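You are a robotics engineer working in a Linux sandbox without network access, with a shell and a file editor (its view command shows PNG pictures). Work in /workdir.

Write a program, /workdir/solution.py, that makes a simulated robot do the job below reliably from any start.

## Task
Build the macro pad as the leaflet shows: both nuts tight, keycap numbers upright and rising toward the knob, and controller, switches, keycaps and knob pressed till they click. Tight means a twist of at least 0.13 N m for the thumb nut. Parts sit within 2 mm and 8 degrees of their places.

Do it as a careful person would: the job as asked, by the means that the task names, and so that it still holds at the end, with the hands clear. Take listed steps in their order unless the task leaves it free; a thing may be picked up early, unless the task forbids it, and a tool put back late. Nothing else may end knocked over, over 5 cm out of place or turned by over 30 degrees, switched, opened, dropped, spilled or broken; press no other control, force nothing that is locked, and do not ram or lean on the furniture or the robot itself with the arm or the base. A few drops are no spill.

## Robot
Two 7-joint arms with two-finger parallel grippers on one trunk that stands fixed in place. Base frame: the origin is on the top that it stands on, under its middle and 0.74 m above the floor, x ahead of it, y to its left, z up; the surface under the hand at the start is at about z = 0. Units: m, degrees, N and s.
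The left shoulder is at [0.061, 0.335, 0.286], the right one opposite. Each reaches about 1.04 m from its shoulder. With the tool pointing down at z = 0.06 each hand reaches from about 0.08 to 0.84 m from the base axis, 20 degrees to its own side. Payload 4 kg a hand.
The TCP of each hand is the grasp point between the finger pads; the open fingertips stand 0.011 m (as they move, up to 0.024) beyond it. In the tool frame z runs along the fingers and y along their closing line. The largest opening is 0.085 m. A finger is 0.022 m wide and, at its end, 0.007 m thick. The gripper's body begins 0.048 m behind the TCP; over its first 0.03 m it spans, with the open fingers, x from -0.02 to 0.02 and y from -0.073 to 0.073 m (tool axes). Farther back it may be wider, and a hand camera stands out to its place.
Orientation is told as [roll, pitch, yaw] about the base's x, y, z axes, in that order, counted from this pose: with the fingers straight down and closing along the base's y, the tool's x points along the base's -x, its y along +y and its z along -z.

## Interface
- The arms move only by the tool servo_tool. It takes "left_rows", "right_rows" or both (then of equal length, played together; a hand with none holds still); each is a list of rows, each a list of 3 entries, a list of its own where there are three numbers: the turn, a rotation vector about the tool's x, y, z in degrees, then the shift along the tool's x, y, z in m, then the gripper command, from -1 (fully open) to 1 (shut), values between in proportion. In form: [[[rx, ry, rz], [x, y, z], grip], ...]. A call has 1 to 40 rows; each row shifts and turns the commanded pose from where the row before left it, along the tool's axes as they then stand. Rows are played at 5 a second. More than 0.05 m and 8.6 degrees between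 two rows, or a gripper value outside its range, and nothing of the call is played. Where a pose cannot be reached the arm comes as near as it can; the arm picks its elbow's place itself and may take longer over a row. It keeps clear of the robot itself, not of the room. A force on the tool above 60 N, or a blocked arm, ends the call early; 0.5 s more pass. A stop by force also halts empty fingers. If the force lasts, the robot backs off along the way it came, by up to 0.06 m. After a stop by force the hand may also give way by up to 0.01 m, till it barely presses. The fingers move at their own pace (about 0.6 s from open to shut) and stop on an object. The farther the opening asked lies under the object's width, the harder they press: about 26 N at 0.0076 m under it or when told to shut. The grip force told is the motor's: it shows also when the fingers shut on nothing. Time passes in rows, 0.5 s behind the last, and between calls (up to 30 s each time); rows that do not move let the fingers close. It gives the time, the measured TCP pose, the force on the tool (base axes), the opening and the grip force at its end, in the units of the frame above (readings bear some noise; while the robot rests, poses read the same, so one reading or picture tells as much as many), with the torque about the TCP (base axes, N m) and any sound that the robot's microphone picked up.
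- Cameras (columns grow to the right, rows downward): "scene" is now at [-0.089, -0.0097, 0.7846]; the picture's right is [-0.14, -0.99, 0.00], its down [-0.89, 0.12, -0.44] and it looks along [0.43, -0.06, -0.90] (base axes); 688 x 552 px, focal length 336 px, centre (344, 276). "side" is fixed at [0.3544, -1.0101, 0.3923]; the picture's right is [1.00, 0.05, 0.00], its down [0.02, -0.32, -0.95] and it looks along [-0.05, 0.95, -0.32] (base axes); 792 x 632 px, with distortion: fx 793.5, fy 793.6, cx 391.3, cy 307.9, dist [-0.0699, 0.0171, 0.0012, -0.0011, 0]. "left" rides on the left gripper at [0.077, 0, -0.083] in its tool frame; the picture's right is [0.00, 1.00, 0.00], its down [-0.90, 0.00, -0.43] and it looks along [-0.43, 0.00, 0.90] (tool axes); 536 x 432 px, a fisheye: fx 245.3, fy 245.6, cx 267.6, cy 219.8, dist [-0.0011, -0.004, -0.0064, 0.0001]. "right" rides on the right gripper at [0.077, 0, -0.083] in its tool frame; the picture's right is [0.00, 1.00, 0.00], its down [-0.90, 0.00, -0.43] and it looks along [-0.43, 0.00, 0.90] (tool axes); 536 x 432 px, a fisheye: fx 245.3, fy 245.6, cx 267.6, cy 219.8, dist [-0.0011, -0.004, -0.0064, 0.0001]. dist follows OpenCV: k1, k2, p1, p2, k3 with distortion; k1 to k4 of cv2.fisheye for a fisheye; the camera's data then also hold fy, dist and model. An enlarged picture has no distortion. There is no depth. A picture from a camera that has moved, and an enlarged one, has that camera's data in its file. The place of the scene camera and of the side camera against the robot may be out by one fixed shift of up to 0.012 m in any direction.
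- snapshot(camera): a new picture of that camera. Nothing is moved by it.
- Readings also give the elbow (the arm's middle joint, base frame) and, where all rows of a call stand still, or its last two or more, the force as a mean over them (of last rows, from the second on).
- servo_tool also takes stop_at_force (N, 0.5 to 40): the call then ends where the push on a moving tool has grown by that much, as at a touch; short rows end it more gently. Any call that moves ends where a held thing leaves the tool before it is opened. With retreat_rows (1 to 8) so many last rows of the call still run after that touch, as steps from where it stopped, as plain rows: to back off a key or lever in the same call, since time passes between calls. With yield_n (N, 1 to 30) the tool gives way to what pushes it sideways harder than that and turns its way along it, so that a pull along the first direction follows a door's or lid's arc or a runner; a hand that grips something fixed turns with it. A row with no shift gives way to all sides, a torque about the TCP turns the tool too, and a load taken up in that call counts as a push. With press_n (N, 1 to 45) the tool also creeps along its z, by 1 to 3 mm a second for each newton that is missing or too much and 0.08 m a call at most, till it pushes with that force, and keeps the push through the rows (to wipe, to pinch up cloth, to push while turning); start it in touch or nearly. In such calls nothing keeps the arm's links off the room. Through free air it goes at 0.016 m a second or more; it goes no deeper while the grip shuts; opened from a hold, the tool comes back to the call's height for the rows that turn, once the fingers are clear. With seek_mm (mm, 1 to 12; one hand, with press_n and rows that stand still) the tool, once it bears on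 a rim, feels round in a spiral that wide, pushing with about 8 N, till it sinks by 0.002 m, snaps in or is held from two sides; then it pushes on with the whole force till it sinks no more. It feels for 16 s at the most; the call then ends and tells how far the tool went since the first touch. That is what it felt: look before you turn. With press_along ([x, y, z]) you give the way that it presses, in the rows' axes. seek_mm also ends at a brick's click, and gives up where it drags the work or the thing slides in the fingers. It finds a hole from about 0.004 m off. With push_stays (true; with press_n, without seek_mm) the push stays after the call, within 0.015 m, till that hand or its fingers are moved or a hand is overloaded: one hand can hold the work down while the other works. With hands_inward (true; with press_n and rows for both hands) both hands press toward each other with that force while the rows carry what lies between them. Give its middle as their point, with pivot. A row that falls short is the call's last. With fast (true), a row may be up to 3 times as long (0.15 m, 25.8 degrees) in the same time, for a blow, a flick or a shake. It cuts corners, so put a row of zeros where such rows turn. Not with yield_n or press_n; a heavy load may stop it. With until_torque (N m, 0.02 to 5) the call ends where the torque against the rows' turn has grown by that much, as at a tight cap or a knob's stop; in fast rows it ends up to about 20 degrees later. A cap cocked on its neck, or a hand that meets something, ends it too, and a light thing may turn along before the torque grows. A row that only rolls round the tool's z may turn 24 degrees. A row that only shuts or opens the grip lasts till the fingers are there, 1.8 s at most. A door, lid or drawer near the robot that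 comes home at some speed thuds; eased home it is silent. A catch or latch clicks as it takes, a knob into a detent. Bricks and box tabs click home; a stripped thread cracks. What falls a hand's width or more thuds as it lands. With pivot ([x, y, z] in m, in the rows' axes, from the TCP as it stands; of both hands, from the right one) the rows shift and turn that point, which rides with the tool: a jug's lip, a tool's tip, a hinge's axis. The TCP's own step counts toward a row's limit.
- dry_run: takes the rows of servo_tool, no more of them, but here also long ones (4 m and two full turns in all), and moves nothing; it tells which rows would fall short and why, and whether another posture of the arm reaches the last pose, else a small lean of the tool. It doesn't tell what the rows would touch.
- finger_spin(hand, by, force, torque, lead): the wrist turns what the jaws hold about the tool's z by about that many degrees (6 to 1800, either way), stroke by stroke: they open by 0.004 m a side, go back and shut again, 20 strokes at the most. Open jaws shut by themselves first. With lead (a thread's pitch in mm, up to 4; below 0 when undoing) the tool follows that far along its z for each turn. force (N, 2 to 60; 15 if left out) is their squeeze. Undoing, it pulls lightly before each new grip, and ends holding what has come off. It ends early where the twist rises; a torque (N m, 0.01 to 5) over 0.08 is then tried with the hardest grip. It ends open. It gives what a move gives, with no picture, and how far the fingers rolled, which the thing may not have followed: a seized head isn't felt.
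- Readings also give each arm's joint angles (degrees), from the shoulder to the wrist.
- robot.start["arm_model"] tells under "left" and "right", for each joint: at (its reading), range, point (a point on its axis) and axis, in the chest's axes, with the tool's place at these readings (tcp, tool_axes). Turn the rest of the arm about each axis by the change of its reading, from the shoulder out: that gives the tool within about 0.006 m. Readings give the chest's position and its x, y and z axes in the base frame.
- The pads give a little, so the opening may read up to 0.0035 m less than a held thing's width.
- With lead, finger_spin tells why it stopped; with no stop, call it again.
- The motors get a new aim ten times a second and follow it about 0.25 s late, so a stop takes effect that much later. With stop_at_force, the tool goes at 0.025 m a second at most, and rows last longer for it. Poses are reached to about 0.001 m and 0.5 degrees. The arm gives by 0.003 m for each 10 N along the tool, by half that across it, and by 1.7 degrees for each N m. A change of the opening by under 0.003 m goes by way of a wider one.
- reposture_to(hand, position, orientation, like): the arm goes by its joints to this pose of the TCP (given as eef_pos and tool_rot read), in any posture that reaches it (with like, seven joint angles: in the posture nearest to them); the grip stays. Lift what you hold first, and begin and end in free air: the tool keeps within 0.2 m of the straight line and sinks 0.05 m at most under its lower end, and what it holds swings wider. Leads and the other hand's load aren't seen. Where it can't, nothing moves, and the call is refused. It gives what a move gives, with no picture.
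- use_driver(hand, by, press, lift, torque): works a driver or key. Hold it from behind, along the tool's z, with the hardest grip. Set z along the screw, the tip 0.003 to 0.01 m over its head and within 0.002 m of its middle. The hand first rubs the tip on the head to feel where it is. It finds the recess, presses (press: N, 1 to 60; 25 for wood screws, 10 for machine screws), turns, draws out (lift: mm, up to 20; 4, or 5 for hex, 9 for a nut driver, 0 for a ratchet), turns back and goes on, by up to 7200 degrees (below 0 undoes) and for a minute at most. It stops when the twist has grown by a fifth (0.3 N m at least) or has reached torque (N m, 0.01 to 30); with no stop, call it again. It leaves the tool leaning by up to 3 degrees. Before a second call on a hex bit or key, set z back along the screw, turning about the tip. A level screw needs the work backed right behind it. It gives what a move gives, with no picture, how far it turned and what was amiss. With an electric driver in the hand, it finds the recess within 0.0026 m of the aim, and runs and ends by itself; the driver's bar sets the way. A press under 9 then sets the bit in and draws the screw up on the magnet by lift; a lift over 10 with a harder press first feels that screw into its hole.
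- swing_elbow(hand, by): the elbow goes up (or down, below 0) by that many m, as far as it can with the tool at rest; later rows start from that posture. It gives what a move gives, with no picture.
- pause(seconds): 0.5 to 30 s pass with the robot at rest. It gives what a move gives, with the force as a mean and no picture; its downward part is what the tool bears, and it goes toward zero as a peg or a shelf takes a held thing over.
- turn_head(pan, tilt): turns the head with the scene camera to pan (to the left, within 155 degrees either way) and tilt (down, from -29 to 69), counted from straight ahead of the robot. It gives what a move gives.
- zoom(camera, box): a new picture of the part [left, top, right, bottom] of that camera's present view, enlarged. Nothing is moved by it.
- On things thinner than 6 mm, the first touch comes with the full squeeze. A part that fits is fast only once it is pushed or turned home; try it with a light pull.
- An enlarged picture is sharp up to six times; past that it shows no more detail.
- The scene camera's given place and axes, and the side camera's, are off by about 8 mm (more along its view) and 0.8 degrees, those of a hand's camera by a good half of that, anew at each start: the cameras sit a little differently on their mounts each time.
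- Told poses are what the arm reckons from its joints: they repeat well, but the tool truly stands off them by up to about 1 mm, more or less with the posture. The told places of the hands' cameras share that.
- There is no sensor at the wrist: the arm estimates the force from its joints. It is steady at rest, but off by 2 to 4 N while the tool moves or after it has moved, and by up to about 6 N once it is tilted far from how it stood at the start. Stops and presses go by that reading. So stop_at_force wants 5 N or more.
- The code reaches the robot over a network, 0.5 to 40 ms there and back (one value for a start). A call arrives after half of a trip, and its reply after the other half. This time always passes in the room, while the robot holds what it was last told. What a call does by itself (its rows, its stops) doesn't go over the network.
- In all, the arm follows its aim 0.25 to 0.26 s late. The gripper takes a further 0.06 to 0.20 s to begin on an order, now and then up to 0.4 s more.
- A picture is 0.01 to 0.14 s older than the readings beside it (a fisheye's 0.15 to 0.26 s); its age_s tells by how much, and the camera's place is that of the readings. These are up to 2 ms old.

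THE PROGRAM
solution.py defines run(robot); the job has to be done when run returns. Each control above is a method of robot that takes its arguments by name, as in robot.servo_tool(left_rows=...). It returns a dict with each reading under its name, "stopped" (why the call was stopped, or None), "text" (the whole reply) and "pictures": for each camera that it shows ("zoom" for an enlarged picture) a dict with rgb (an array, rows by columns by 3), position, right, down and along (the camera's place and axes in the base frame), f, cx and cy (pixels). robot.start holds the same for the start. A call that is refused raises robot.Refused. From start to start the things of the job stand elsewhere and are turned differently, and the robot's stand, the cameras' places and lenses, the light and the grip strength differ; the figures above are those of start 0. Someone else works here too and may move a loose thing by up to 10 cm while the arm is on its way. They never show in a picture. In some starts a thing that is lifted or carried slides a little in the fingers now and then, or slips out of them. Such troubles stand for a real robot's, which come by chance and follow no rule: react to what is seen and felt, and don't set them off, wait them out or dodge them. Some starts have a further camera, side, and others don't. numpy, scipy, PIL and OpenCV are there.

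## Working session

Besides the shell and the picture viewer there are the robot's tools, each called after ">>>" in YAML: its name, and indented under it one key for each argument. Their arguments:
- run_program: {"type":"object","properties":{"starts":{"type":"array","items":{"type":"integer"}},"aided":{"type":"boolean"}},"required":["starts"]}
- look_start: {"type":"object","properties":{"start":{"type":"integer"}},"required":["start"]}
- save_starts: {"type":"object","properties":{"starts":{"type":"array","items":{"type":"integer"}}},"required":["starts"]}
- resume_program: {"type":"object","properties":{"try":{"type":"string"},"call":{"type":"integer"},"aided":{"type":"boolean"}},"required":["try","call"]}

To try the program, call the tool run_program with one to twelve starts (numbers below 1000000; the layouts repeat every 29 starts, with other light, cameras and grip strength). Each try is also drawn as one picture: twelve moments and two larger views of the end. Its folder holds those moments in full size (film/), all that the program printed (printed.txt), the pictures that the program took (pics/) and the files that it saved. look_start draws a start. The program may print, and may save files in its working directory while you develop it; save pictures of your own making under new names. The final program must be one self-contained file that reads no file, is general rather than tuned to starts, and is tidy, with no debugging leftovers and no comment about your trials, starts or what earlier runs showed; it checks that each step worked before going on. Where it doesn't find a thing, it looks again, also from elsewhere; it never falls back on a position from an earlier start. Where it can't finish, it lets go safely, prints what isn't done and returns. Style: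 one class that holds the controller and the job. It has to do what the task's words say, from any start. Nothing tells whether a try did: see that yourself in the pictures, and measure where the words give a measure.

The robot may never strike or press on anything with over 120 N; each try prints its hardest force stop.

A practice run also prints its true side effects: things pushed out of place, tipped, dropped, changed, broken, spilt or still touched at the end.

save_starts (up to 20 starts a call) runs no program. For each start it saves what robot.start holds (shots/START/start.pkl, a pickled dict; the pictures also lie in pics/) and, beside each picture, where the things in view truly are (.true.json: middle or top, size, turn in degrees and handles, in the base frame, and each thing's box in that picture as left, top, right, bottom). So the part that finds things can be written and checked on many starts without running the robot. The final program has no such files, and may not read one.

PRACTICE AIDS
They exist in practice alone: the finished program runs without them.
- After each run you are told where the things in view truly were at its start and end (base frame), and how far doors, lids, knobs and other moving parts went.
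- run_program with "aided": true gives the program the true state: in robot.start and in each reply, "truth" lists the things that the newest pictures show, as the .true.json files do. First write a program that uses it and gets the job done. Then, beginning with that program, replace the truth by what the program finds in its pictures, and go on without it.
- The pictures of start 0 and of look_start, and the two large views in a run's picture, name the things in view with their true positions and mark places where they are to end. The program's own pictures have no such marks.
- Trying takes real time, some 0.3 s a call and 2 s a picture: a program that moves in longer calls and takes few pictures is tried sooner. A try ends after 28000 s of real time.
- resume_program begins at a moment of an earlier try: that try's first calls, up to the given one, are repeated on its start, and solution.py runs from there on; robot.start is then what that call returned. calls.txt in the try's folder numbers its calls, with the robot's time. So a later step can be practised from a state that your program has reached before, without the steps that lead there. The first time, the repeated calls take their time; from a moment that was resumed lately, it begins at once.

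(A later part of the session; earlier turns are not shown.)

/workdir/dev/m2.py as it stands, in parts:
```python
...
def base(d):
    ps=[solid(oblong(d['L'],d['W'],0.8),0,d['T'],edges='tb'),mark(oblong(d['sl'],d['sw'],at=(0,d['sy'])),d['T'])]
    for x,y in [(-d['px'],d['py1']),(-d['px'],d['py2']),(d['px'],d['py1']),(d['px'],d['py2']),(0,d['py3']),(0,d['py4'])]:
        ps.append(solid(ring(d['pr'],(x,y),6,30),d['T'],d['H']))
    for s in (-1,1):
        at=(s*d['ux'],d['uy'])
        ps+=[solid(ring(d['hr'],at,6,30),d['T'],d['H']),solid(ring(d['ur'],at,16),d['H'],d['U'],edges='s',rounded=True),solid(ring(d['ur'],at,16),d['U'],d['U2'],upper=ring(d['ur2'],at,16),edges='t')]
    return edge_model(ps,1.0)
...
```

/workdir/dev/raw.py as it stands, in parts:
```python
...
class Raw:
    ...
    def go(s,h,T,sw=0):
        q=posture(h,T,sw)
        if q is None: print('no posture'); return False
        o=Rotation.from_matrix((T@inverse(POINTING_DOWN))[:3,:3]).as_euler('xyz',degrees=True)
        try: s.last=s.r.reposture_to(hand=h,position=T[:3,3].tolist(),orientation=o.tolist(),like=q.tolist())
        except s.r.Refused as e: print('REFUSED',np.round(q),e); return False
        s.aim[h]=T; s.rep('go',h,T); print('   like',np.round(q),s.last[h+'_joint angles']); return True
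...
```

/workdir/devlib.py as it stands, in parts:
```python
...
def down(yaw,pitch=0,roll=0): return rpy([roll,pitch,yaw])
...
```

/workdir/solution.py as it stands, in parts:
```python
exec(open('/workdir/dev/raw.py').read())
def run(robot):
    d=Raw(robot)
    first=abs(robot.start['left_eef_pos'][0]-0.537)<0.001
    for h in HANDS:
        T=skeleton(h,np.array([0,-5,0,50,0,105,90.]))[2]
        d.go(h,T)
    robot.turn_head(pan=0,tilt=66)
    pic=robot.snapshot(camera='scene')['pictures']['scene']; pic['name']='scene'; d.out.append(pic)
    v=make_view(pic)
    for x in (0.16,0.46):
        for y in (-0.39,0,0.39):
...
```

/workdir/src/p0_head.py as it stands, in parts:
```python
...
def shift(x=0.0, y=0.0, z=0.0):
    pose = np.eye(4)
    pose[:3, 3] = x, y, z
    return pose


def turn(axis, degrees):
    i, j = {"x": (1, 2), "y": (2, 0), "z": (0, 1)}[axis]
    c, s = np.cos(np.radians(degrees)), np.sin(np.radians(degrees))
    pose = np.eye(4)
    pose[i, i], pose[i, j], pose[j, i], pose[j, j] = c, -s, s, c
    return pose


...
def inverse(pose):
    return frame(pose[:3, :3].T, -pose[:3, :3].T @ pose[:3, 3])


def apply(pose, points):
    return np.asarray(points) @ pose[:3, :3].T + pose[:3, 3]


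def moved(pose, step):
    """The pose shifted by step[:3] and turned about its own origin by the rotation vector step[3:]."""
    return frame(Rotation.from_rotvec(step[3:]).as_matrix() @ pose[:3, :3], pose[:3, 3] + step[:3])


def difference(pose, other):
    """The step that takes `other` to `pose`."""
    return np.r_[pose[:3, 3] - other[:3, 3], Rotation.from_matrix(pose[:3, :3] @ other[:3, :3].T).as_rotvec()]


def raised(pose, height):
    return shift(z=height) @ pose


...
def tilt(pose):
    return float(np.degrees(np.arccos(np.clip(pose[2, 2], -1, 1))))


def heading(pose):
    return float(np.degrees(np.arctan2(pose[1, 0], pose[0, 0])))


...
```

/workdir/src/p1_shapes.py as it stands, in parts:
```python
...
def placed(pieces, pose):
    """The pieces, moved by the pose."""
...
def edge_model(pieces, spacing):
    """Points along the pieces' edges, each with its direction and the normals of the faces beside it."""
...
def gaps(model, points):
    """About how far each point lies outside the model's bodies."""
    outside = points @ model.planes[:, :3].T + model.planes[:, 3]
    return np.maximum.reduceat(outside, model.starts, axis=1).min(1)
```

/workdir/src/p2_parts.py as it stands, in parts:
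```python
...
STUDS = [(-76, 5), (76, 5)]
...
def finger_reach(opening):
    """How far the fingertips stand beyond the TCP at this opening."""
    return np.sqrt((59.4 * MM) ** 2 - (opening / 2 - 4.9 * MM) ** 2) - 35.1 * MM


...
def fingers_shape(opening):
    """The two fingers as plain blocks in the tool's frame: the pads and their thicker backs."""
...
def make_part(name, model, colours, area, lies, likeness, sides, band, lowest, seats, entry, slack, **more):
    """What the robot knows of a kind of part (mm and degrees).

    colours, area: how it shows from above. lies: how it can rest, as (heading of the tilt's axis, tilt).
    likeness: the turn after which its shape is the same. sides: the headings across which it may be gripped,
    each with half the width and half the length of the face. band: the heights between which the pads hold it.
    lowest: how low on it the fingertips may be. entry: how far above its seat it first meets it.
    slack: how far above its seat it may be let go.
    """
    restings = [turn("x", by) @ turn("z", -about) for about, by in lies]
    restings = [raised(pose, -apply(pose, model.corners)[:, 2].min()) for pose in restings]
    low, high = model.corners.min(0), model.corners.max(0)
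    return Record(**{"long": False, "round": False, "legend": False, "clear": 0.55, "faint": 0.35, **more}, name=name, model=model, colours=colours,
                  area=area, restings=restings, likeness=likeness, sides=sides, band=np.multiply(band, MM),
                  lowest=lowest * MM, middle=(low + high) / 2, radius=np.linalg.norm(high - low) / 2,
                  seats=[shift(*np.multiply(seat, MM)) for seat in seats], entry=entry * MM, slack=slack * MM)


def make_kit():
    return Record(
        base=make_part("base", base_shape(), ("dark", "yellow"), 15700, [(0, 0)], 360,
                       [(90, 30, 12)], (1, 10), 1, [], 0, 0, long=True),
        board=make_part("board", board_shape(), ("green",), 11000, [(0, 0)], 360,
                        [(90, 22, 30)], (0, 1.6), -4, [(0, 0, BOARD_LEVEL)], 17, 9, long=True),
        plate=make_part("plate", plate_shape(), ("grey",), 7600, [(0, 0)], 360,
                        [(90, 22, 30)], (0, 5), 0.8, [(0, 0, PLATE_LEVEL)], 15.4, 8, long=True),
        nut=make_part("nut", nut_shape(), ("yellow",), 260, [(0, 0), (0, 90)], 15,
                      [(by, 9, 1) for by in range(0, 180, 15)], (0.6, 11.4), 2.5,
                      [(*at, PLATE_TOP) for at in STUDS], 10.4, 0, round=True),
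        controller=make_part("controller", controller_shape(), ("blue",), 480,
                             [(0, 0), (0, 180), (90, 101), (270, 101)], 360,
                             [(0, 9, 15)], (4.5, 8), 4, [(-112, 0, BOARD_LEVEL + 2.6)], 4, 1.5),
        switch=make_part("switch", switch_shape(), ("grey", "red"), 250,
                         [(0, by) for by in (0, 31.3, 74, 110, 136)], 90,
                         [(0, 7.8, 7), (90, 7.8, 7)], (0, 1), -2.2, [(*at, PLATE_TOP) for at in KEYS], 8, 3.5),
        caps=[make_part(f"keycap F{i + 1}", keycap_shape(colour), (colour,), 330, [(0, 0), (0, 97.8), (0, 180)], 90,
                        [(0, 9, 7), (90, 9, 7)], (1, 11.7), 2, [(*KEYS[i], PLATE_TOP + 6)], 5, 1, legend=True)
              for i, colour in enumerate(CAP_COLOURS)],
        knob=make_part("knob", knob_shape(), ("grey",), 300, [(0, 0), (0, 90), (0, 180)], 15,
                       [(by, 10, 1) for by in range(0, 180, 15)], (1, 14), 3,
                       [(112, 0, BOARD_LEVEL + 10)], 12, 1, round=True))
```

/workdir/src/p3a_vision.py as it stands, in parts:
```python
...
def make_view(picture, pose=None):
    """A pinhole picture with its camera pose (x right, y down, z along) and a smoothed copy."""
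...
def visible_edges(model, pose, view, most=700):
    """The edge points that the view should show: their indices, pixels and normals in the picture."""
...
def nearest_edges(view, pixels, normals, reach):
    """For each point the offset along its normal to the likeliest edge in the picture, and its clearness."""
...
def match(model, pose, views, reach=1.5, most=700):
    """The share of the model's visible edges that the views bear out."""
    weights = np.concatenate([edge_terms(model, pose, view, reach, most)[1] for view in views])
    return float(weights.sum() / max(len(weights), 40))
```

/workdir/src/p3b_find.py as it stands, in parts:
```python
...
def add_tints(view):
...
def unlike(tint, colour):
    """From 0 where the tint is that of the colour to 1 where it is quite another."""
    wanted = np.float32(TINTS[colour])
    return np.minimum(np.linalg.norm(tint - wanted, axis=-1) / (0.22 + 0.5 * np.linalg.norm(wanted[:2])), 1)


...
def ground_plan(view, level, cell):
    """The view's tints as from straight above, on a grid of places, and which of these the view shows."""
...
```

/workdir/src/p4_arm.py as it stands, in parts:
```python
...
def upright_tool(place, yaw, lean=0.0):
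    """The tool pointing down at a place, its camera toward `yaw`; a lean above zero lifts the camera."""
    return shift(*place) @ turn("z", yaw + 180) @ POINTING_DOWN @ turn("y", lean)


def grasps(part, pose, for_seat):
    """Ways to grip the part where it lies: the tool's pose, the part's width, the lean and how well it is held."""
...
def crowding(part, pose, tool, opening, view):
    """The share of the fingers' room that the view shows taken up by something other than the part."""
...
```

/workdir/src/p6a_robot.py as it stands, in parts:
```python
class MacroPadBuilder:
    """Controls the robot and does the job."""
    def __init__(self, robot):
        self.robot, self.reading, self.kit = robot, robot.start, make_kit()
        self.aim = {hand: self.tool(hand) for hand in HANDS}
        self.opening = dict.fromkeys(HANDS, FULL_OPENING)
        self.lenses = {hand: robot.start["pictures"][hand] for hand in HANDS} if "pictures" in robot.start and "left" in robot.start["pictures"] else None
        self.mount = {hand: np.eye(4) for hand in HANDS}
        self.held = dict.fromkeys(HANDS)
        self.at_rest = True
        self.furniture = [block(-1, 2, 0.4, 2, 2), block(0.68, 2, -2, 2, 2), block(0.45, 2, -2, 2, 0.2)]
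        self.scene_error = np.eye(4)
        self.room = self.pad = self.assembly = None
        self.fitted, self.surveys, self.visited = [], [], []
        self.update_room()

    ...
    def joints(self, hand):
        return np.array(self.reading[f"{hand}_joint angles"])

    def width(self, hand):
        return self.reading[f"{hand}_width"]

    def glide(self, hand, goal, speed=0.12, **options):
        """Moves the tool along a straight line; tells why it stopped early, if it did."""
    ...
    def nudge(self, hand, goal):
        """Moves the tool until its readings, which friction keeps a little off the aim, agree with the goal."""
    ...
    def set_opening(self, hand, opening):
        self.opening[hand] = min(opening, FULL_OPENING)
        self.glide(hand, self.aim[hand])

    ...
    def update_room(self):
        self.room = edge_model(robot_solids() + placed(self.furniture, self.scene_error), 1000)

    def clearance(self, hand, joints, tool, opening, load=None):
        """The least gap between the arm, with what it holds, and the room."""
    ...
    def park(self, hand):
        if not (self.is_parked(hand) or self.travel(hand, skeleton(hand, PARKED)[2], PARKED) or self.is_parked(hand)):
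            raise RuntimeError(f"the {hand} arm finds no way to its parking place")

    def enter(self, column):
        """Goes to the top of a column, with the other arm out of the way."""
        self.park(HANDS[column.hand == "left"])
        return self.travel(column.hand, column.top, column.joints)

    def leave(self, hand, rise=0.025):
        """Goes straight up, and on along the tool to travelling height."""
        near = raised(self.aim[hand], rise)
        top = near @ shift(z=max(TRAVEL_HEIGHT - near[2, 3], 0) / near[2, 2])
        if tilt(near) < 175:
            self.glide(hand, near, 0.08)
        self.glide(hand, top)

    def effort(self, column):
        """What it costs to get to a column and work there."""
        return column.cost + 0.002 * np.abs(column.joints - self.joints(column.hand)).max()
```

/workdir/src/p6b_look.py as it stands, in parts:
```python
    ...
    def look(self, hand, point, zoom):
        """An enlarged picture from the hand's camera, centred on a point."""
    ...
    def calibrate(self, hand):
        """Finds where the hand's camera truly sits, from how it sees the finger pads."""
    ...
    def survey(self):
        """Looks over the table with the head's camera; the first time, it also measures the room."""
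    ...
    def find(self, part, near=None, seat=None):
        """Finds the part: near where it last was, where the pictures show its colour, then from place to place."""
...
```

```bash
cd /workdir; cat > src/p6c_carry.py <<'EOF'

    # ------------------------------------------------------------ planning

    def known_column(self, memo, hand, bottom, opening, rise, load=None):
        """As `column`, but tool poses that differ by only a few mm share one answer."""
        key = (hand, load is None, *np.round(bottom[:3, :3].ravel() * 30), *np.round(bottom[:3, 3] * 3))
        if key not in memo:
            memo[key] = self.column(hand, bottom, opening, rise, load)
        return memo[key]

    def seating(self, hand, load, seat, memo=None, after=None):
        """The best way to bring a held part to its seat: the column, the part's turn, and where to let go."""
        part, best = load.part, None
        fingers = fingers_shape(load.width + 4 * MM).points
        fingers = fingers[fingers[:, 2] > -0.005]
        for by in [0] if part.legend else range(0, 360, part.likeness):
            tool = seat @ turn("z", by) @ inverse(load.pose)
            if tilt(tool) < (177 if part is self.kit.nut else 130):
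                continue
            arguments = hand, self.pad @ tool, load.width, part.entry + 0.009, load
            column = self.column(*arguments) if memo is None else self.known_column(memo, *arguments)
            if column is None:
                continue
            cost = column.cost + 0.002 * np.abs(column.joints - (self.joints(hand) if after is None else after)).max()
            if best is not None and cost >= best.cost:
                continue
            for height in np.arange(0, part.slack + 0.1 * MM, 0.5 * MM):
                gap = gaps(self.assembly, apply(raised(tool, height), fingers)).min()
                if gap > 0.3 * MM:
                    beside = gaps(self.assembly, apply(raised(tool, height + 1.5 * MM), fingers)).min()
                    cost += 0.3 * max(1.5 - beside / MM, 0)
                    if best is None or cost < best.cost:
                        best = Record(column=column, target=seat @ turn("z", by), height=height, cost=cost)
                    break
        return best

    def plan_grasp(self, part, found, seat):
        """The best grip on a part; with a seat, one from which it can be set in without being put down."""
        options = list(grasps(part, found.pose, seat is not None))
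        if part is self.kit.nut and seat is not None:
            options = [grasp for grasp in options if abs(grasp.lean) < 2 and abs(grasp.offset) < MM]
        if not options:
            return None
        firmest = max(grasp.hold for grasp in options)
        for grasp in options:
            grasp.opening = grasp.width + (0.014 if part.long else 0.009)
            grasp.cost = (2 * (1 - grasp.hold / firmest) + 0.03 * abs(grasp.offset) / MM + 0.02 * max(-grasp.lean, 0)
                          + 0.005 * abs(grasp.lean) + 4 * crowding(part, found.pose, grasp.tool, grasp.opening, found.view))
            if seat is not None:
                grasp.cost += 0.02 * abs(grasp.slant) + 0.02 * max(-grasp.slant, 0)
            else:
                grasp.cost += 0.03 * self.righted(part, inverse(grasp.tool) @ found.pose)[0][0]
            grasp.cost += 1.5 * sum(np.linalg.norm(grasp.tool - tool) < 0.3 for tool in self.failed_grasps)
        memo, best = {}, None
        for grasp in sorted(options, key=lambda grasp: grasp.cost):
            if best is not None and grasp.cost + 0.1 > best.cost:
                break
            load = Record(part=part, pose=inverse(grasp.tool) @ found.pose, width=grasp.width)
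            for hand in HANDS:
                column = self.known_column(memo, hand, grasp.tool, grasp.opening, 0.025)
                if column is None:
                    continue
                cost = grasp.cost + self.effort(column) + 0.2 * (hand != found.hand)
                if best is not None and cost >= best.cost:
                    continue
                way = Record(cost=0) if seat is None else self.seating(hand, load, seat, memo, column.joints)
                if way is not None and (best is None or cost + way.cost < best.cost):
                    exact = self.column(hand, grasp.tool, grasp.opening, 0.025)
                    best = Record(grasp=grasp, column=exact, load=load, cost=cost + way.cost) if exact else best
        return best

    def righted(self, part, grip):
        """The tool's leans for putting a held part down, with how far from lying well it then is; the best first."""
        calm = 31.3 if part is self.kit.switch else 0
        return sorted((abs(tilt(upright_tool((0, 0, 0), 0, lean) @ grip) - calm) + 0.02 * abs(lean), lean)
                      for lean in range(-36, 59, 2))

    # ------------------------------------------------------------ picking up and putting down

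    def measure_held(self, hand, views=None):
        """Measures the held part anew in the fingers; tells whether it is still there."""
        load, tool = self.held[hand], self.tool(hand)
        part = load.part
        if self.width(hand) < 0.55 * load.width:
            self.held[hand] = None
            return False
        pose = tool @ load.pose
        if views is None:
            places = [apply(pose, (x * MM, y * MM, 0)) for x, y in STUDS] if part.long else [apply(pose, part.middle)]
            views = [self.look(hand, place, 3 if part.long else 6) for place in places]
        leeway = (5, 1, 4, 6, 4, 1) if part.long else (3, 0.6, 3, 2, 10, 2)
        best = fit(part.model, pose, views, leeway, (12, 8, 5, 3, 2, 1.3), tool[:3, :3])
        if match(part.model, best, views) < part.clear + 0.1:
            turns = [turn("x", by) for by in (-16, -8, 0, 8, 16)] if part.long else [turn("y", by) for by in (-30, -15, 0, 15, 30)]
            centre = shift(*apply(load.pose, [0, 0, part.band.mean()]))
            starts = [tool @ shift(x * MM, 0, z * MM) @ centre @ turned @ inverse(centre) @ load.pose
                      for x in (-6, -3, 0, 3, 6) for z in (-3, 0, 3) for turned in turns]
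            starts.sort(key=lambda start: -match(part.model, start, views, 8, 150))
            poses = [fit(part.model, start, views, leeway, (12, 8, 5, 3, 2, 1.3), tool[:3, :3]) for start in starts[:15]]
            best = max(poses + [best], key=lambda pose: match(part.model, pose, views))
        load.clear = match(part.model, best, views)
        change = difference(inverse(tool) @ best, load.pose)
        dev.show("held", views[0], [(part.model, best)], load.clear, change[:3] / MM, np.degrees(change[3:]), self.width(hand))  #dev
        if load.clear > 0.7 * part.clear:
            load.pose = inverse(tool) @ best
        return True

    def pick_up(self, part, found, plan):
        """Takes a second, close look at the part, grips it and lifts it; tells whether it is in the hand."""
        grasp, column, load = plan.grasp, plan.column, plan.load
        hand = column.hand
        dev.note("grasp", hand, grasp.kind, grasp.offset, grasp.hold, grasp.cost, plan.cost, column.gap, np.round(column.joints))  #dev
        if not self.enter(column):
            self.failed_grasps.append(grasp.tool)
            return False
        self.opening[hand] = grasp.opening
        self.glide(hand, column.near, 0.08)
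        view = self.look(hand, apply(found.pose, part.middle), 2.2 if part.long else 6)
        leeway = (3, 3, 3, 2, 2, 2) if part.long else (2, 2, 2, 1, 1, 3)
        pose = fit(part.model, found.pose, [view], leeway, (8, 5, 3, 2, 1.3) if part.long else (24, 14, 8, 5, 3, 2, 1.3))
        dev.show("close", view, [(part.model, pose)], match(part.model, pose, [view]), dev.pp(pose))  #dev
        if match(part.model, pose, [view]) < part.clear:
            self.leave(hand, 0)
            return False
        goal = moved(grasp.tool, np.r_[apply(pose, apply(load.pose @ np.eye(4), np.zeros(3)) * 0), 0, 0, 0] * 0)
        centre = apply(inverse(found.pose), apply(grasp.tool, [0, 0, finger_reach(grasp.width)]))
        turned = np.degrees(difference(pose, found.pose)[5]) * (not part.round)
        goal = shift(*apply(pose, centre)) @ turn("z", turned) @ shift(*-apply(found.pose, centre)) @ grasp.tool
        on_table = apply(pose, [0, 0, part.band[1]])[2] < 4 * MM or part.long and tilt(pose) > 3
        self.nudge(hand, raised(goal, 0.012))
        stopped = self.glide(hand, raised(goal, -4 * MM * on_table), 0.012, stop_at_force=6)
        short = self.tool(hand)[2, 3] - goal[2, 3]
        dev.note("down", stopped, difference(self.tool(hand), goal)[:3] / MM, self.reading[f"{hand}_wrist_force"])  #dev
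        if stopped and short > max(part.band[1] - part.lowest - 1.5 * MM, 2 * MM):
            self.failed_grasps.append(grasp.tool)
            self.leave(hand)
            return False
        self.set_opening(hand, 0)
        load.pose = inverse(self.tool(hand)) @ pose
        load.pose[1, 3] -= apply(load.pose, [0, 0, part.band.mean()])[1]
        self.held[hand] = load
        dev.note("shut", self.width(hand), self.reading[f"{hand}_grasp_force"], self.reading[f"{hand}_wrist_force"])  #dev
        self.glide(hand, raised(self.aim[hand], 0.012), 0.04)
        self.leave(hand, 0.013)
        if self.measure_held(hand):
            return True
        self.failed_grasps.append(grasp.tool)
        return False

    def let_go(self, hand):
        self.set_opening(hand, self.width(hand) + 7 * MM)
        self.held[hand] = None

    def put_down(self, hand):
        """Lays the held part on a free stretch of the table, as upright as can be; tells where."""
        load = self.held[hand]
        part = load.part
        plan = ground_plan(self.surveys[0], 0, 4 * MM)
        bare = np.uint8((unlike(plan.tint, "wood") < 0.5) & plan.shown)
        room = cv2.distanceTransform(bare, cv2.DIST_L2, 3) * 4 * MM
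        corner, outline = plan.places[0, 0, :2], apply(load.pose, part.model.points[::7])
        places = plan.places[::5, ::5][room[::5, ::5] > 0.025]
        merit = np.linalg.norm(places - (0.33, 0, 0), axis=1) - 3 * np.minimum(room[::5, ::5][room[::5, ::5] > 0.025], 0.06)
        for (_, lean), place in itertools.product(self.righted(part, load.pose)[:30:6], places[np.argsort(merit)][:150]):
            columns = []
            for yaw in range(0, 360, 30):
                tool = upright_tool(place, yaw, lean)
                tips = [(x, 0, finger_reach(load.width)) for x in (-0.011, 0.011)]
                tool = raised(tool, 0.3 * MM - apply(tool, np.vstack([apply(load.pose, part.model.corners), tips]))[:, 2].min())
                cells = np.clip(((apply(tool, outline)[:, :2] - corner) / (4 * MM)).astype(int), 0, np.array(room.shape) - 1)
                if room[tuple(cells.T)].min() > 0.012:
                    columns.append(self.column(hand, tool, load.width + 0.01, 0.025, load))
            columns = sorted((column for column in columns if column), key=self.effort)
            if columns and self.enter(columns[0]):
                self.glide(hand, columns[0].near, 0.08)
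                self.glide(hand, raised(columns[0].bottom, -1 * MM), 0.015, stop_at_force=6)
                self.let_go(hand)
                self.leave(hand)
                return place
        raise RuntimeError(f"there is no free place to put the {part.name} down")
EOF
sed -i '/goal = moved(grasp.tool, np.r_/d' src/p6c_carry.py
cat > src/p6d_job.py <<'EOF'

    # ------------------------------------------------------------ the pad

    def note_fitted(self, part, seat):
        self.fitted.append((part, seat))
        self.update_assembly()

    def update_assembly(self):
        pieces = list(self.kit.base.model.pieces)
        for part, seat in self.fitted:
            pieces += placed(part.model.pieces, seat)
        self.assembly = edge_model(pieces, 0.8)

    def find_pad(self):
        """Finds the base with all that is on it."""
        whole = Record(**{**vars(self.kit.base), "model": self.assembly})
        if self.fitted:
            whole.colours = ("dark", "yellow", "green", "grey")
        found = self.find(whole, None if self.pad is None else self.pad[:3, 3])
        self.pad = shift(*found.pose[:3, 3]) @ turn("z", heading(found.pose))
        self.pad = fit(self.assembly, shift(*found.pose[:2, 3]) @ turn("z", heading(found.pose)), [found.view],
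                       (3, 3, 0.7, 0.1, 0.1, 2))

    def correct_scene_camera(self):
        """Shifts what the head's camera saw by as much as it is out at the base."""
        seen = [fit(self.assembly, shift(x, y) @ self.pad, self.surveys[:1], (10, 10, 0.01, 0.01, 0.01, 1), (4, 3, 2, 1.3))
                for x, y in itertools.product(np.arange(-0.024, 0.025, 0.008), repeat=2)]
        seen = max(seen, key=lambda pose: match(self.assembly, pose, self.surveys[:1]))
        self.scene_error = shift(*(self.pad - seen)[:2, 3])
        for view in self.surveys[:7]:
            view.pose = self.scene_error @ view.pose
        self.update_room()
        dev.note("scene error", self.scene_error[:2, 3] / MM)  #dev

    def measure_pad(self, hand, views):
        """Measures the pad anew in views from close by; tells whether it is still where it was."""
        load = self.held[hand]
        for view in views:
            view.covers = view.covers[:1] + ([(load.part.model, self.tool(hand) @ load.pose)] if load else [])
        pose = fit(self.assembly, self.pad, views, (1.5, 1.5, 0.8, 0.15, 0.15, 0.4), (20, 12, 8, 5, 3, 2, 1.3))
        clear = match(self.assembly, pose, views)
        dev.show("pad", views[0], [(self.assembly, pose)], clear, difference(pose, self.pad)[:3] / MM, dev.pp(pose))  #dev
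        if clear > 0.45:
            self.pad = pose
        return clear > 0.45

    # ------------------------------------------------------------ setting parts in

    def set_in(self, hand, seat):
        """Carries the held part to its seat and lowers it in as far as it goes lightly; tells whether it went in."""
        load = self.held[hand]
        part = load.part
        way = self.seating(hand, load, seat)
        if way is None or not self.enter(way.column) or self.width(hand) < 0.55 * load.width:
            return False
        dev.note("seating", way.cost, way.height, way.column.gap, np.round(way.column.joints), tilt(way.column.bottom))  #dev

        def tool_at(height):
            if part.round:
                pose = self.tool(hand) @ load.pose
                way.target = seat @ turn("z", heading(inverse(self.pad) @ pose))
            return self.pad @ raised(way.target, height) @ inverse(load.pose)

        for attempt in range(4):
            above = tool_at(part.entry + (0.014 if part.long else 0.009))
            if part.long:
                sides = [above @ shift(y=side * 0.05) for side in (-1, 1)]
                above = max(sides, key=lambda tool: self.clearance(hand, self.joints(hand), tool, load.width, load))
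                self.glide(hand, raised(above, 0.025))
            self.glide(hand, above, 0.08)
            if part.long:
                views = [self.look(hand, (apply(self.pad, (x * MM, y * MM, 0.02))
                                          + apply(above @ load.pose, (0, 0, 0)) - apply(self.pad, (0, 0, 0.04)) * 0) * 0
                                   + apply(self.pad, (x * MM, y * MM, 0.03)) + (above[:3, 3] - tool_at(0.03)[:3, 3]) / 2, 2.8)
                         for x, y in STUDS]
            else:
                views = [self.look(hand, apply(self.pad @ seat, (0, 0, part.entry + 0.005)), 4.5)]
            if not self.measure_held(hand, views):
                return False
            if not self.measure_pad(hand, views):
                self.leave(hand)
                self.find_pad()
                return self.set_in(hand, seat)
            if part.long:
                self.glide(hand, tool_at(part.entry + 0.014))
            self.nudge(hand, tool_at(part.entry + 2.5 * MM))
            stopped = self.glide(hand, tool_at(way.height - 1 * MM), 0.01, stop_at_force=7)
            left = (inverse(self.pad @ way.target) @ self.tool(hand) @ load.pose)[:3, 3]
            dev.note("set in", stopped, left / MM, self.reading[f"{hand}_wrist_force"], self.reading["text"][-200:] if "ound" in self.reading["text"] else "")  #dev
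            dev.peek(self, hand, "in", apply(self.pad @ seat, (0, 0, 0.004)))  #dev
            if left[2] < part.started:
                return True
            self.glide(hand, raised(self.aim[hand], 0.006), 0.04)
        self.leave(hand)
        return False

    def install(self, part, seat):
        """Fetches a part and fixes it in its seat, starting over whenever a step does not work out."""
        near, self.failed_grasps = None, []
        for _ in range(8):
            found = self.find(part, near, self.pad @ seat)
            near = found.pose[:3, 3]
            direct = tilt(found.pose) < 45 and (found.read or not part.legend)
            plan = direct and self.plan_grasp(part, found, seat)
            direct = bool(plan)
            plan = plan or self.plan_grasp(part, found, None)
            if plan is None:
                raise RuntimeError(f"the {part.name} lies where the fingers cannot get at it")
            if not self.pick_up(part, found, plan):
                continue
            self.visited.append((None, near))
            hand = plan.column.hand
            if direct and self.set_in(hand, seat) and self.fasten(hand, part, seat):
                return
            if self.held[hand] and self.measure_held(hand):
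                near = self.put_down(hand)
            else:
                near = self.tool(hand)[:3, 3]
            self.visited = [(name, place) for name, place in self.visited if np.linalg.norm((place - near)[:2]) > 0.03]
        raise RuntimeError(f"the {part.name} would not go into its place")

    def fasten(self, hand, part, seat):
        return dev.fasten(self, hand, part, seat)

    def steps(self):
        kit = self.kit
        parts = [kit.board, kit.plate, kit.nut, kit.controller, kit.switch, *kit.caps, kit.knob]
        return [(part, seat) for part in parts for seat in part.seats]

    def build(self):
        if self.pad is None:
            for hand in HANDS:
                self.park(hand)
                self.calibrate(hand)
            self.survey()
            self.update_assembly()
            self.find_pad()
            self.correct_scene_camera()
        for part, seat in self.steps()[len(self.fitted):]:
            dev.checkpoint(self, part)  #dev
            self.install(part, seat)
        dev.checkpoint(self, None)  #dev


def run(robot):
    builder = MacroPadBuilder(robot)
    dev.restore(builder)  #dev
    try:
        builder.build()
    except (RuntimeError, robot.Refused) as trouble:
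        print("Not finished:", trouble)
EOF
python3 - <<'EOF'
s=open('/workdir/src/p6d_job.py').read()
a=s.index("                views = [self.look(hand, (apply(self.pad"); b=s.index("            else:\n                views = [self.look(hand, apply(self.pad @ seat")
s=s[:a]+"""                between = (above[:3, 3] - tool_at(0.012)[:3, 3]) / 2
                views = [self.look(hand, apply(self.pad, (x * MM, y * MM, 0.025)) + between, 2.8) for x, y in STUDS]
"""+s[b:]
s=s.replace("        self.pad = shift(*found.pose[:3, 3]) @ turn(\"z\", heading(found.pose))\n","")
open('/workdir/src/p6d_job.py','w').write(s)
s=open('/workdir/src/p2_parts.py').read()
s=s.replace('"faint": 0.35, **more}','"faint": 0.35, "started": (entry - 2) * MM, **more}').replace("10.4, 0, round=True)","10.4, 0, round=True, started=11.5 * MM)")
open('/workdir/src/p2_parts.py','w').write(s)
EOF
cat > dev/hooks.py <<'EOF'
# development hooks (exec'd into the dev solution's namespace)
import pickle,os,sys,time,json
class Dev:
    n=0; calls=0; log=None; t=0; cfg={}
    def fmt(s,a):
        if isinstance(a,(float,np.floating)): return f"{a:.3f}"
        if isinstance(a,np.ndarray): return '['+' '.join(f"{x:.2f}" if abs(x)<1e4 and x!=int(x) else f"{x:.0f}" for x in a.ravel())+']'
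        if isinstance(a,(tuple,list)): return '('+' '.join(s.fmt(x) for x in a)+')'
        return str(a)
    def note(s,*a):
        if s.log is None: s.log=open('log.txt','w',buffering=1); s.t0=time.time()
        print(f"c{s.calls} t{s.t:.0f} r{time.time()-s.t0:.0f}",*map(s.fmt,a),file=s.log)
    def pp(s,T): return f"[{T[0,3]*1000:.1f} {T[1,3]*1000:.1f} {T[2,3]*1000:.1f}] yaw {heading(T):.1f} tilt {tilt(T):.1f}"
    def called(s,b,control,args,reply):
        s.calls+=1; s.t=reply.get('t',s.t)
        txt=reply.get('text','')
        extra=[l for l in txt.split('\n') if 'sound' in l.lower() or 'hear' in l.lower()]
        if extra: s.note('SOUND',extra)
        if reply.get('stopped') and 'stop_at_force' not in args: s.note('STOP',control,reply['stopped'])
    def show(s,name,view,items,*a):
        s.n+=1; name=f"{s.calls:03d}_{name.replace(' ','')}"; s.note(name,*a); os.makedirs('dbg',exist_ok=True)
        im=np.clip(view.rgb[:,:,::-1]*1.35,0,255).astype(np.uint8).copy()
        for model,pose in items:
            idx,px,n=visible_edges(model,pose,view,900)
            if not len(idx): continue
            o,c=nearest_edges(view,px,n,1.5); w=c*np.exp(-0.5*(o/1.5)**2)
            for p,k in zip(px,w): cv2.circle(im,(int(round(p[0]*8)),int(round(p[1]*8))),6,(255,255,0) if k>0.4 else (255,0,255),-1,cv2.LINE_AA,3)
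        cv2.imwrite(f'dbg/{name}.jpg',im)
        pickle.dump(dict(png=cv2.imencode('.jpg',view.rgb,[1,97])[1],pose=view.pose,f=view.f,centre=view.centre,poses=[p for _,p in items],covers=[p for _,p in view.covers],width=s.b.reading['left_width'],width_r=s.b.reading['right_width']),open(f'dbg/{name}.pkl','wb'))
    def peek(s,b,hand,name,point):
        if s.cfg.get('peek'): s.show(name,b.look(hand,point,5),[])
    def state(s,b):
        d={k:v for k,v in vars(b).items() if k not in('robot','reading','kit','assembly','room','fitted')}
        d['fitted']=[(p.name,seat) for p,seat in b.fitted]
        d['surveys']=[Record(rgb=v.rgb,pose=v.pose,f=v.f,centre=v.centre) for v in b.surveys[:7]]
        return d
    def checkpoint(s,b,part):
        s.note('=====',len(b.fitted),part and part.name)
        if s.cfg.get('save',True): pickle.dump(s.state(b),open(f'state_{s.calls}.pkl','wb'))
        if len(b.fitted)>=s.cfg.get('until',99): raise RuntimeError('until')
    def restore(s,b):
        s.b=b; s.cfg=json.load(open('/workdir/dev/cfg.json'))
        if b.robot.start['t']>0:
            d=pickle.load(open(s.cfg['state'],'rb')); s.calls=int(s.cfg['state'].split('_')[-1][:-4])
            parts={p.name:p for p,_ in b.steps()}
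            d['fitted']=[(parts[n],seat) for n,seat in d['fitted']]
            d['surveys']=[add_tints(make_view(dict(rgb=v.rgb,f=v.f,cx=v.centre[0]+.5,cy=v.centre[1]+.5),v.pose)) for v in d['surveys']]
            vars(b).update(d); b.update_room(); b.update_assembly()
dev=Dev()
if os.path.exists('/workdir/dev/exp.py'): exec(open('/workdir/dev/exp.py').read())
EOF
cat > build.py <<'EOF'
import sys,glob,json,re
src=''.join(open(f).read() for f in sorted(glob.glob('/workdir/src/p*.py')))
if sys.argv[1:2]==['final']:
    src=''.join(l for l in src.splitlines(True) if not l.rstrip().endswith('#dev'))
else:
    cfg=dict(a.split('=') for a in sys.argv[1:]); cfg={k:(v if k=='state' else json.loads(v)) for k,v in cfg.items()}
    json.dump(cfg,open('/workdir/dev/cfg.json','w'))
    hooks=open('/workdir/dev/hooks.py').read()
    src=src.replace("def run(robot):",hooks+"\n\ndef run(robot):")
open('/workdir/solution.py','w').write(src); compile(src,'solution.py','exec'); print(len(src.splitlines()),'lines')
EOF
cat > dev/exp.py <<'EOF'
def _fasten(b,hand,part,seat):
    if part.long:
        b.let_go(hand); b.leave(hand); b.note_fitted(part,seat)
        views=[b.look(hand,apply(b.pad,(x*MM,y*MM,0.02)),4) for x,y in STUDS]
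        b.measure_pad(hand,views)
        T=fit(part.model,b.pad@seat,views,(1,1,1,1,1,1)); dev.show('check',views[1],[(part.model,T)],match(part.model,T,views),dev.pp(inverse(b.pad)@T))
        return True
    raise RuntimeError('stop here')
dev.fasten=_fasten
EOF
python3 build.py peek=1 until=2
```

```text
1418 lines
```

>>> run_program:
  starts: [2]

```text
start 2: the program ran to its end; ended at 329 s after 231 calls; force stops 0; side effects: pad plate is still touched; picture: runs/007_start2/film.png
truly, at the start (base frame, m): macro pad base middle [0.269, -0.031, 0.017], turned -89.0 degrees; circuit board middle [0.39, 0.079, 0.023], turned -90.0 degrees; switch plate middle [0.353, -0.165, 0.014], turned -90.0 degrees; thumb nut middle [0.38, -0.402, 0.006], turned 149.0 degrees; thumb nut middle [0.094, -0.075, 0.006], turned -163.0 degrees; blue controller middle [0.203, 0.372, 0.006], turned -133.0 degrees; key switch middle [0.131, -0.124, 0.008], turned -101.0 degrees; key switch middle [0.2, 0.103, 0.008], turned 51.0 degrees; key switch middle [0.352, 0.229, 0.008], turned 49.0 degrees; key switch middle [0.162, 0.139, 0.008], turned 2.0 degrees; key switch middle [0.169, -0.035, 0.008], turned 113.0 degrees; key switch middle [0.199, 0.051, 0.008], turned 45.0 degrees; red keycap middle [0.326, -0.303, 0.006], turned -67.0 degrees; orange keycap middle [0.385, -0.305, 0.006], turned 6.0 degrees; yellow keycap middle [0.193, -0.358, 0.006], turned -113.0 degrees; green keycap middle [0.463, -0.342, 0.006], turned -71.0 degrees
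truly, at the end (base frame, m): macro pad base middle [0.286, -0.031, 0.017], turned -81.0 degrees; circuit board middle [0.242, -0.035, 0.019], turned -81.0 degrees; switch plate middle [0.411, -0.327, 0.641], turned -90.0 degrees; thumb nut middle [0.38, -0.402, 0.006], turned 149.0 degrees; thumb nut middle [0.094, -0.075, 0.006], turned -163.0 degrees; blue controller middle [0.203, 0.372, 0.006], turned -133.0 degrees; key switch middle [0.131, -0.124, 0.008], turned -101.0 degrees; key switch middle [0.2, 0.103, 0.008], turned 51.0 degrees; key switch middle [0.352, 0.229, 0.008], turned 49.0 degrees; key switch middle [0.162, 0.139, 0.008], turned 2.0 degrees; key switch middle [0.169, -0.035, 0.008], turned 113.0 degrees; key switch middle [0.199, 0.051, 0.008], turned 45.0 degrees; red keycap middle [0.326, -0.303, 0.006], turned -67.0 degrees; orange keycap middle [0.385, -0.305, 0.006], turned 6.0 degrees; yellow keycap middle [0.193, -0.358, 0.006], turned -113.0 degrees; green keycap middle [0.463, -0.342, 0.006], turned -71.0 degrees
Not finished: the left arm finds no way to its parking place
```

```bash
cd /workdir && ls && wc -l src/*.py dev/*.py && ls runs runs/007_start2 runs/007_start2/dbg
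```

```text
__pycache__
build.py
dev
devlib.py
dump.py
mont.py
pics
runs
shots
solution.py
src
start0
summ.py
   81 src/p0_head.py
   86 src/p1_shapes.py
  137 src/p2_parts.py
  109 src/p3a_vision.py
  165 src/p3b_find.py
  132 src/p4_arm.py
  167 src/p6a_robot.py
  162 src/p6b_look.py
  179 src/p6c_carry.py
  148 src/p6d_job.py
   20 dev/calib.py
    9 dev/exp.py
   50 dev/hooks.py
   63 dev/lib.py
   25 dev/m1.py
   36 dev/m2.py
   34 dev/m3.py
   22 dev/m4.py
   21 dev/m5.py
   19 dev/meas.py
   39 dev/raw.py
   22 dev/t_find.py
 1726 total
runs:
002_start0
003_start2
004_start2
005_start0
005_start19
005_start4
006_start0
006_start17
006_start2
006_start9
007_start2

runs/007_start2:
calls.txt
dbg
film
film.png
log.txt
pics
printed.txt
solution.py
state_20.pkl
state_53.pkl

runs/007_start2/dbg:
004_pads_left.jpg
004_pads_left.pkl
008_pads_right.jpg
008_pads_right.pkl
020_base.jpg
020_base.pkl
023_board.jpg
023_board.pkl
028_close.jpg
028_close.pkl
036_held.jpg
036_held.pkl
043_held.jpg
043_held.pkl
043_pad.jpg
043_pad.pkl
048_in.jpg
048_in.pkl
053_check.jpg
053_check.pkl
053_pad.jpg
053_pad.pkl
056_plate.jpg
056_plate.pkl
060_close.jpg
060_close.pkl
071_held.jpg
071_held.pkl
077_held.jpg
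077_held.pkl
077_pad.jpg
077_pad.pkl
081_base.jpg
081_base.pkl
084_base.jpg
084_base.pkl
087_base.jpg
087_base.pkl
090_base.jpg
090_base.pkl
103_base.jpg
103_base.pkl
114_base.jpg
114_base.pkl
117_base.jpg
117_base.pkl
127_base.jpg
127_base.pkl
134_held.jpg
134_held.pkl
134_pad.jpg
134_pad.pkl
138_base.jpg
138_base.pkl
151_base.jpg
151_base.pkl
162_base.jpg
162_base.pkl
165_base.jpg
165_base.pkl
175_base.jpg
175_base.pkl
182_held.jpg
182_held.pkl
182_pad.jpg
182_pad.pkl
186_base.jpg
186_base.pkl
199_base.jpg
199_base.pkl
210_base.jpg
210_base.pkl
213_base.jpg
213_base.pkl
```

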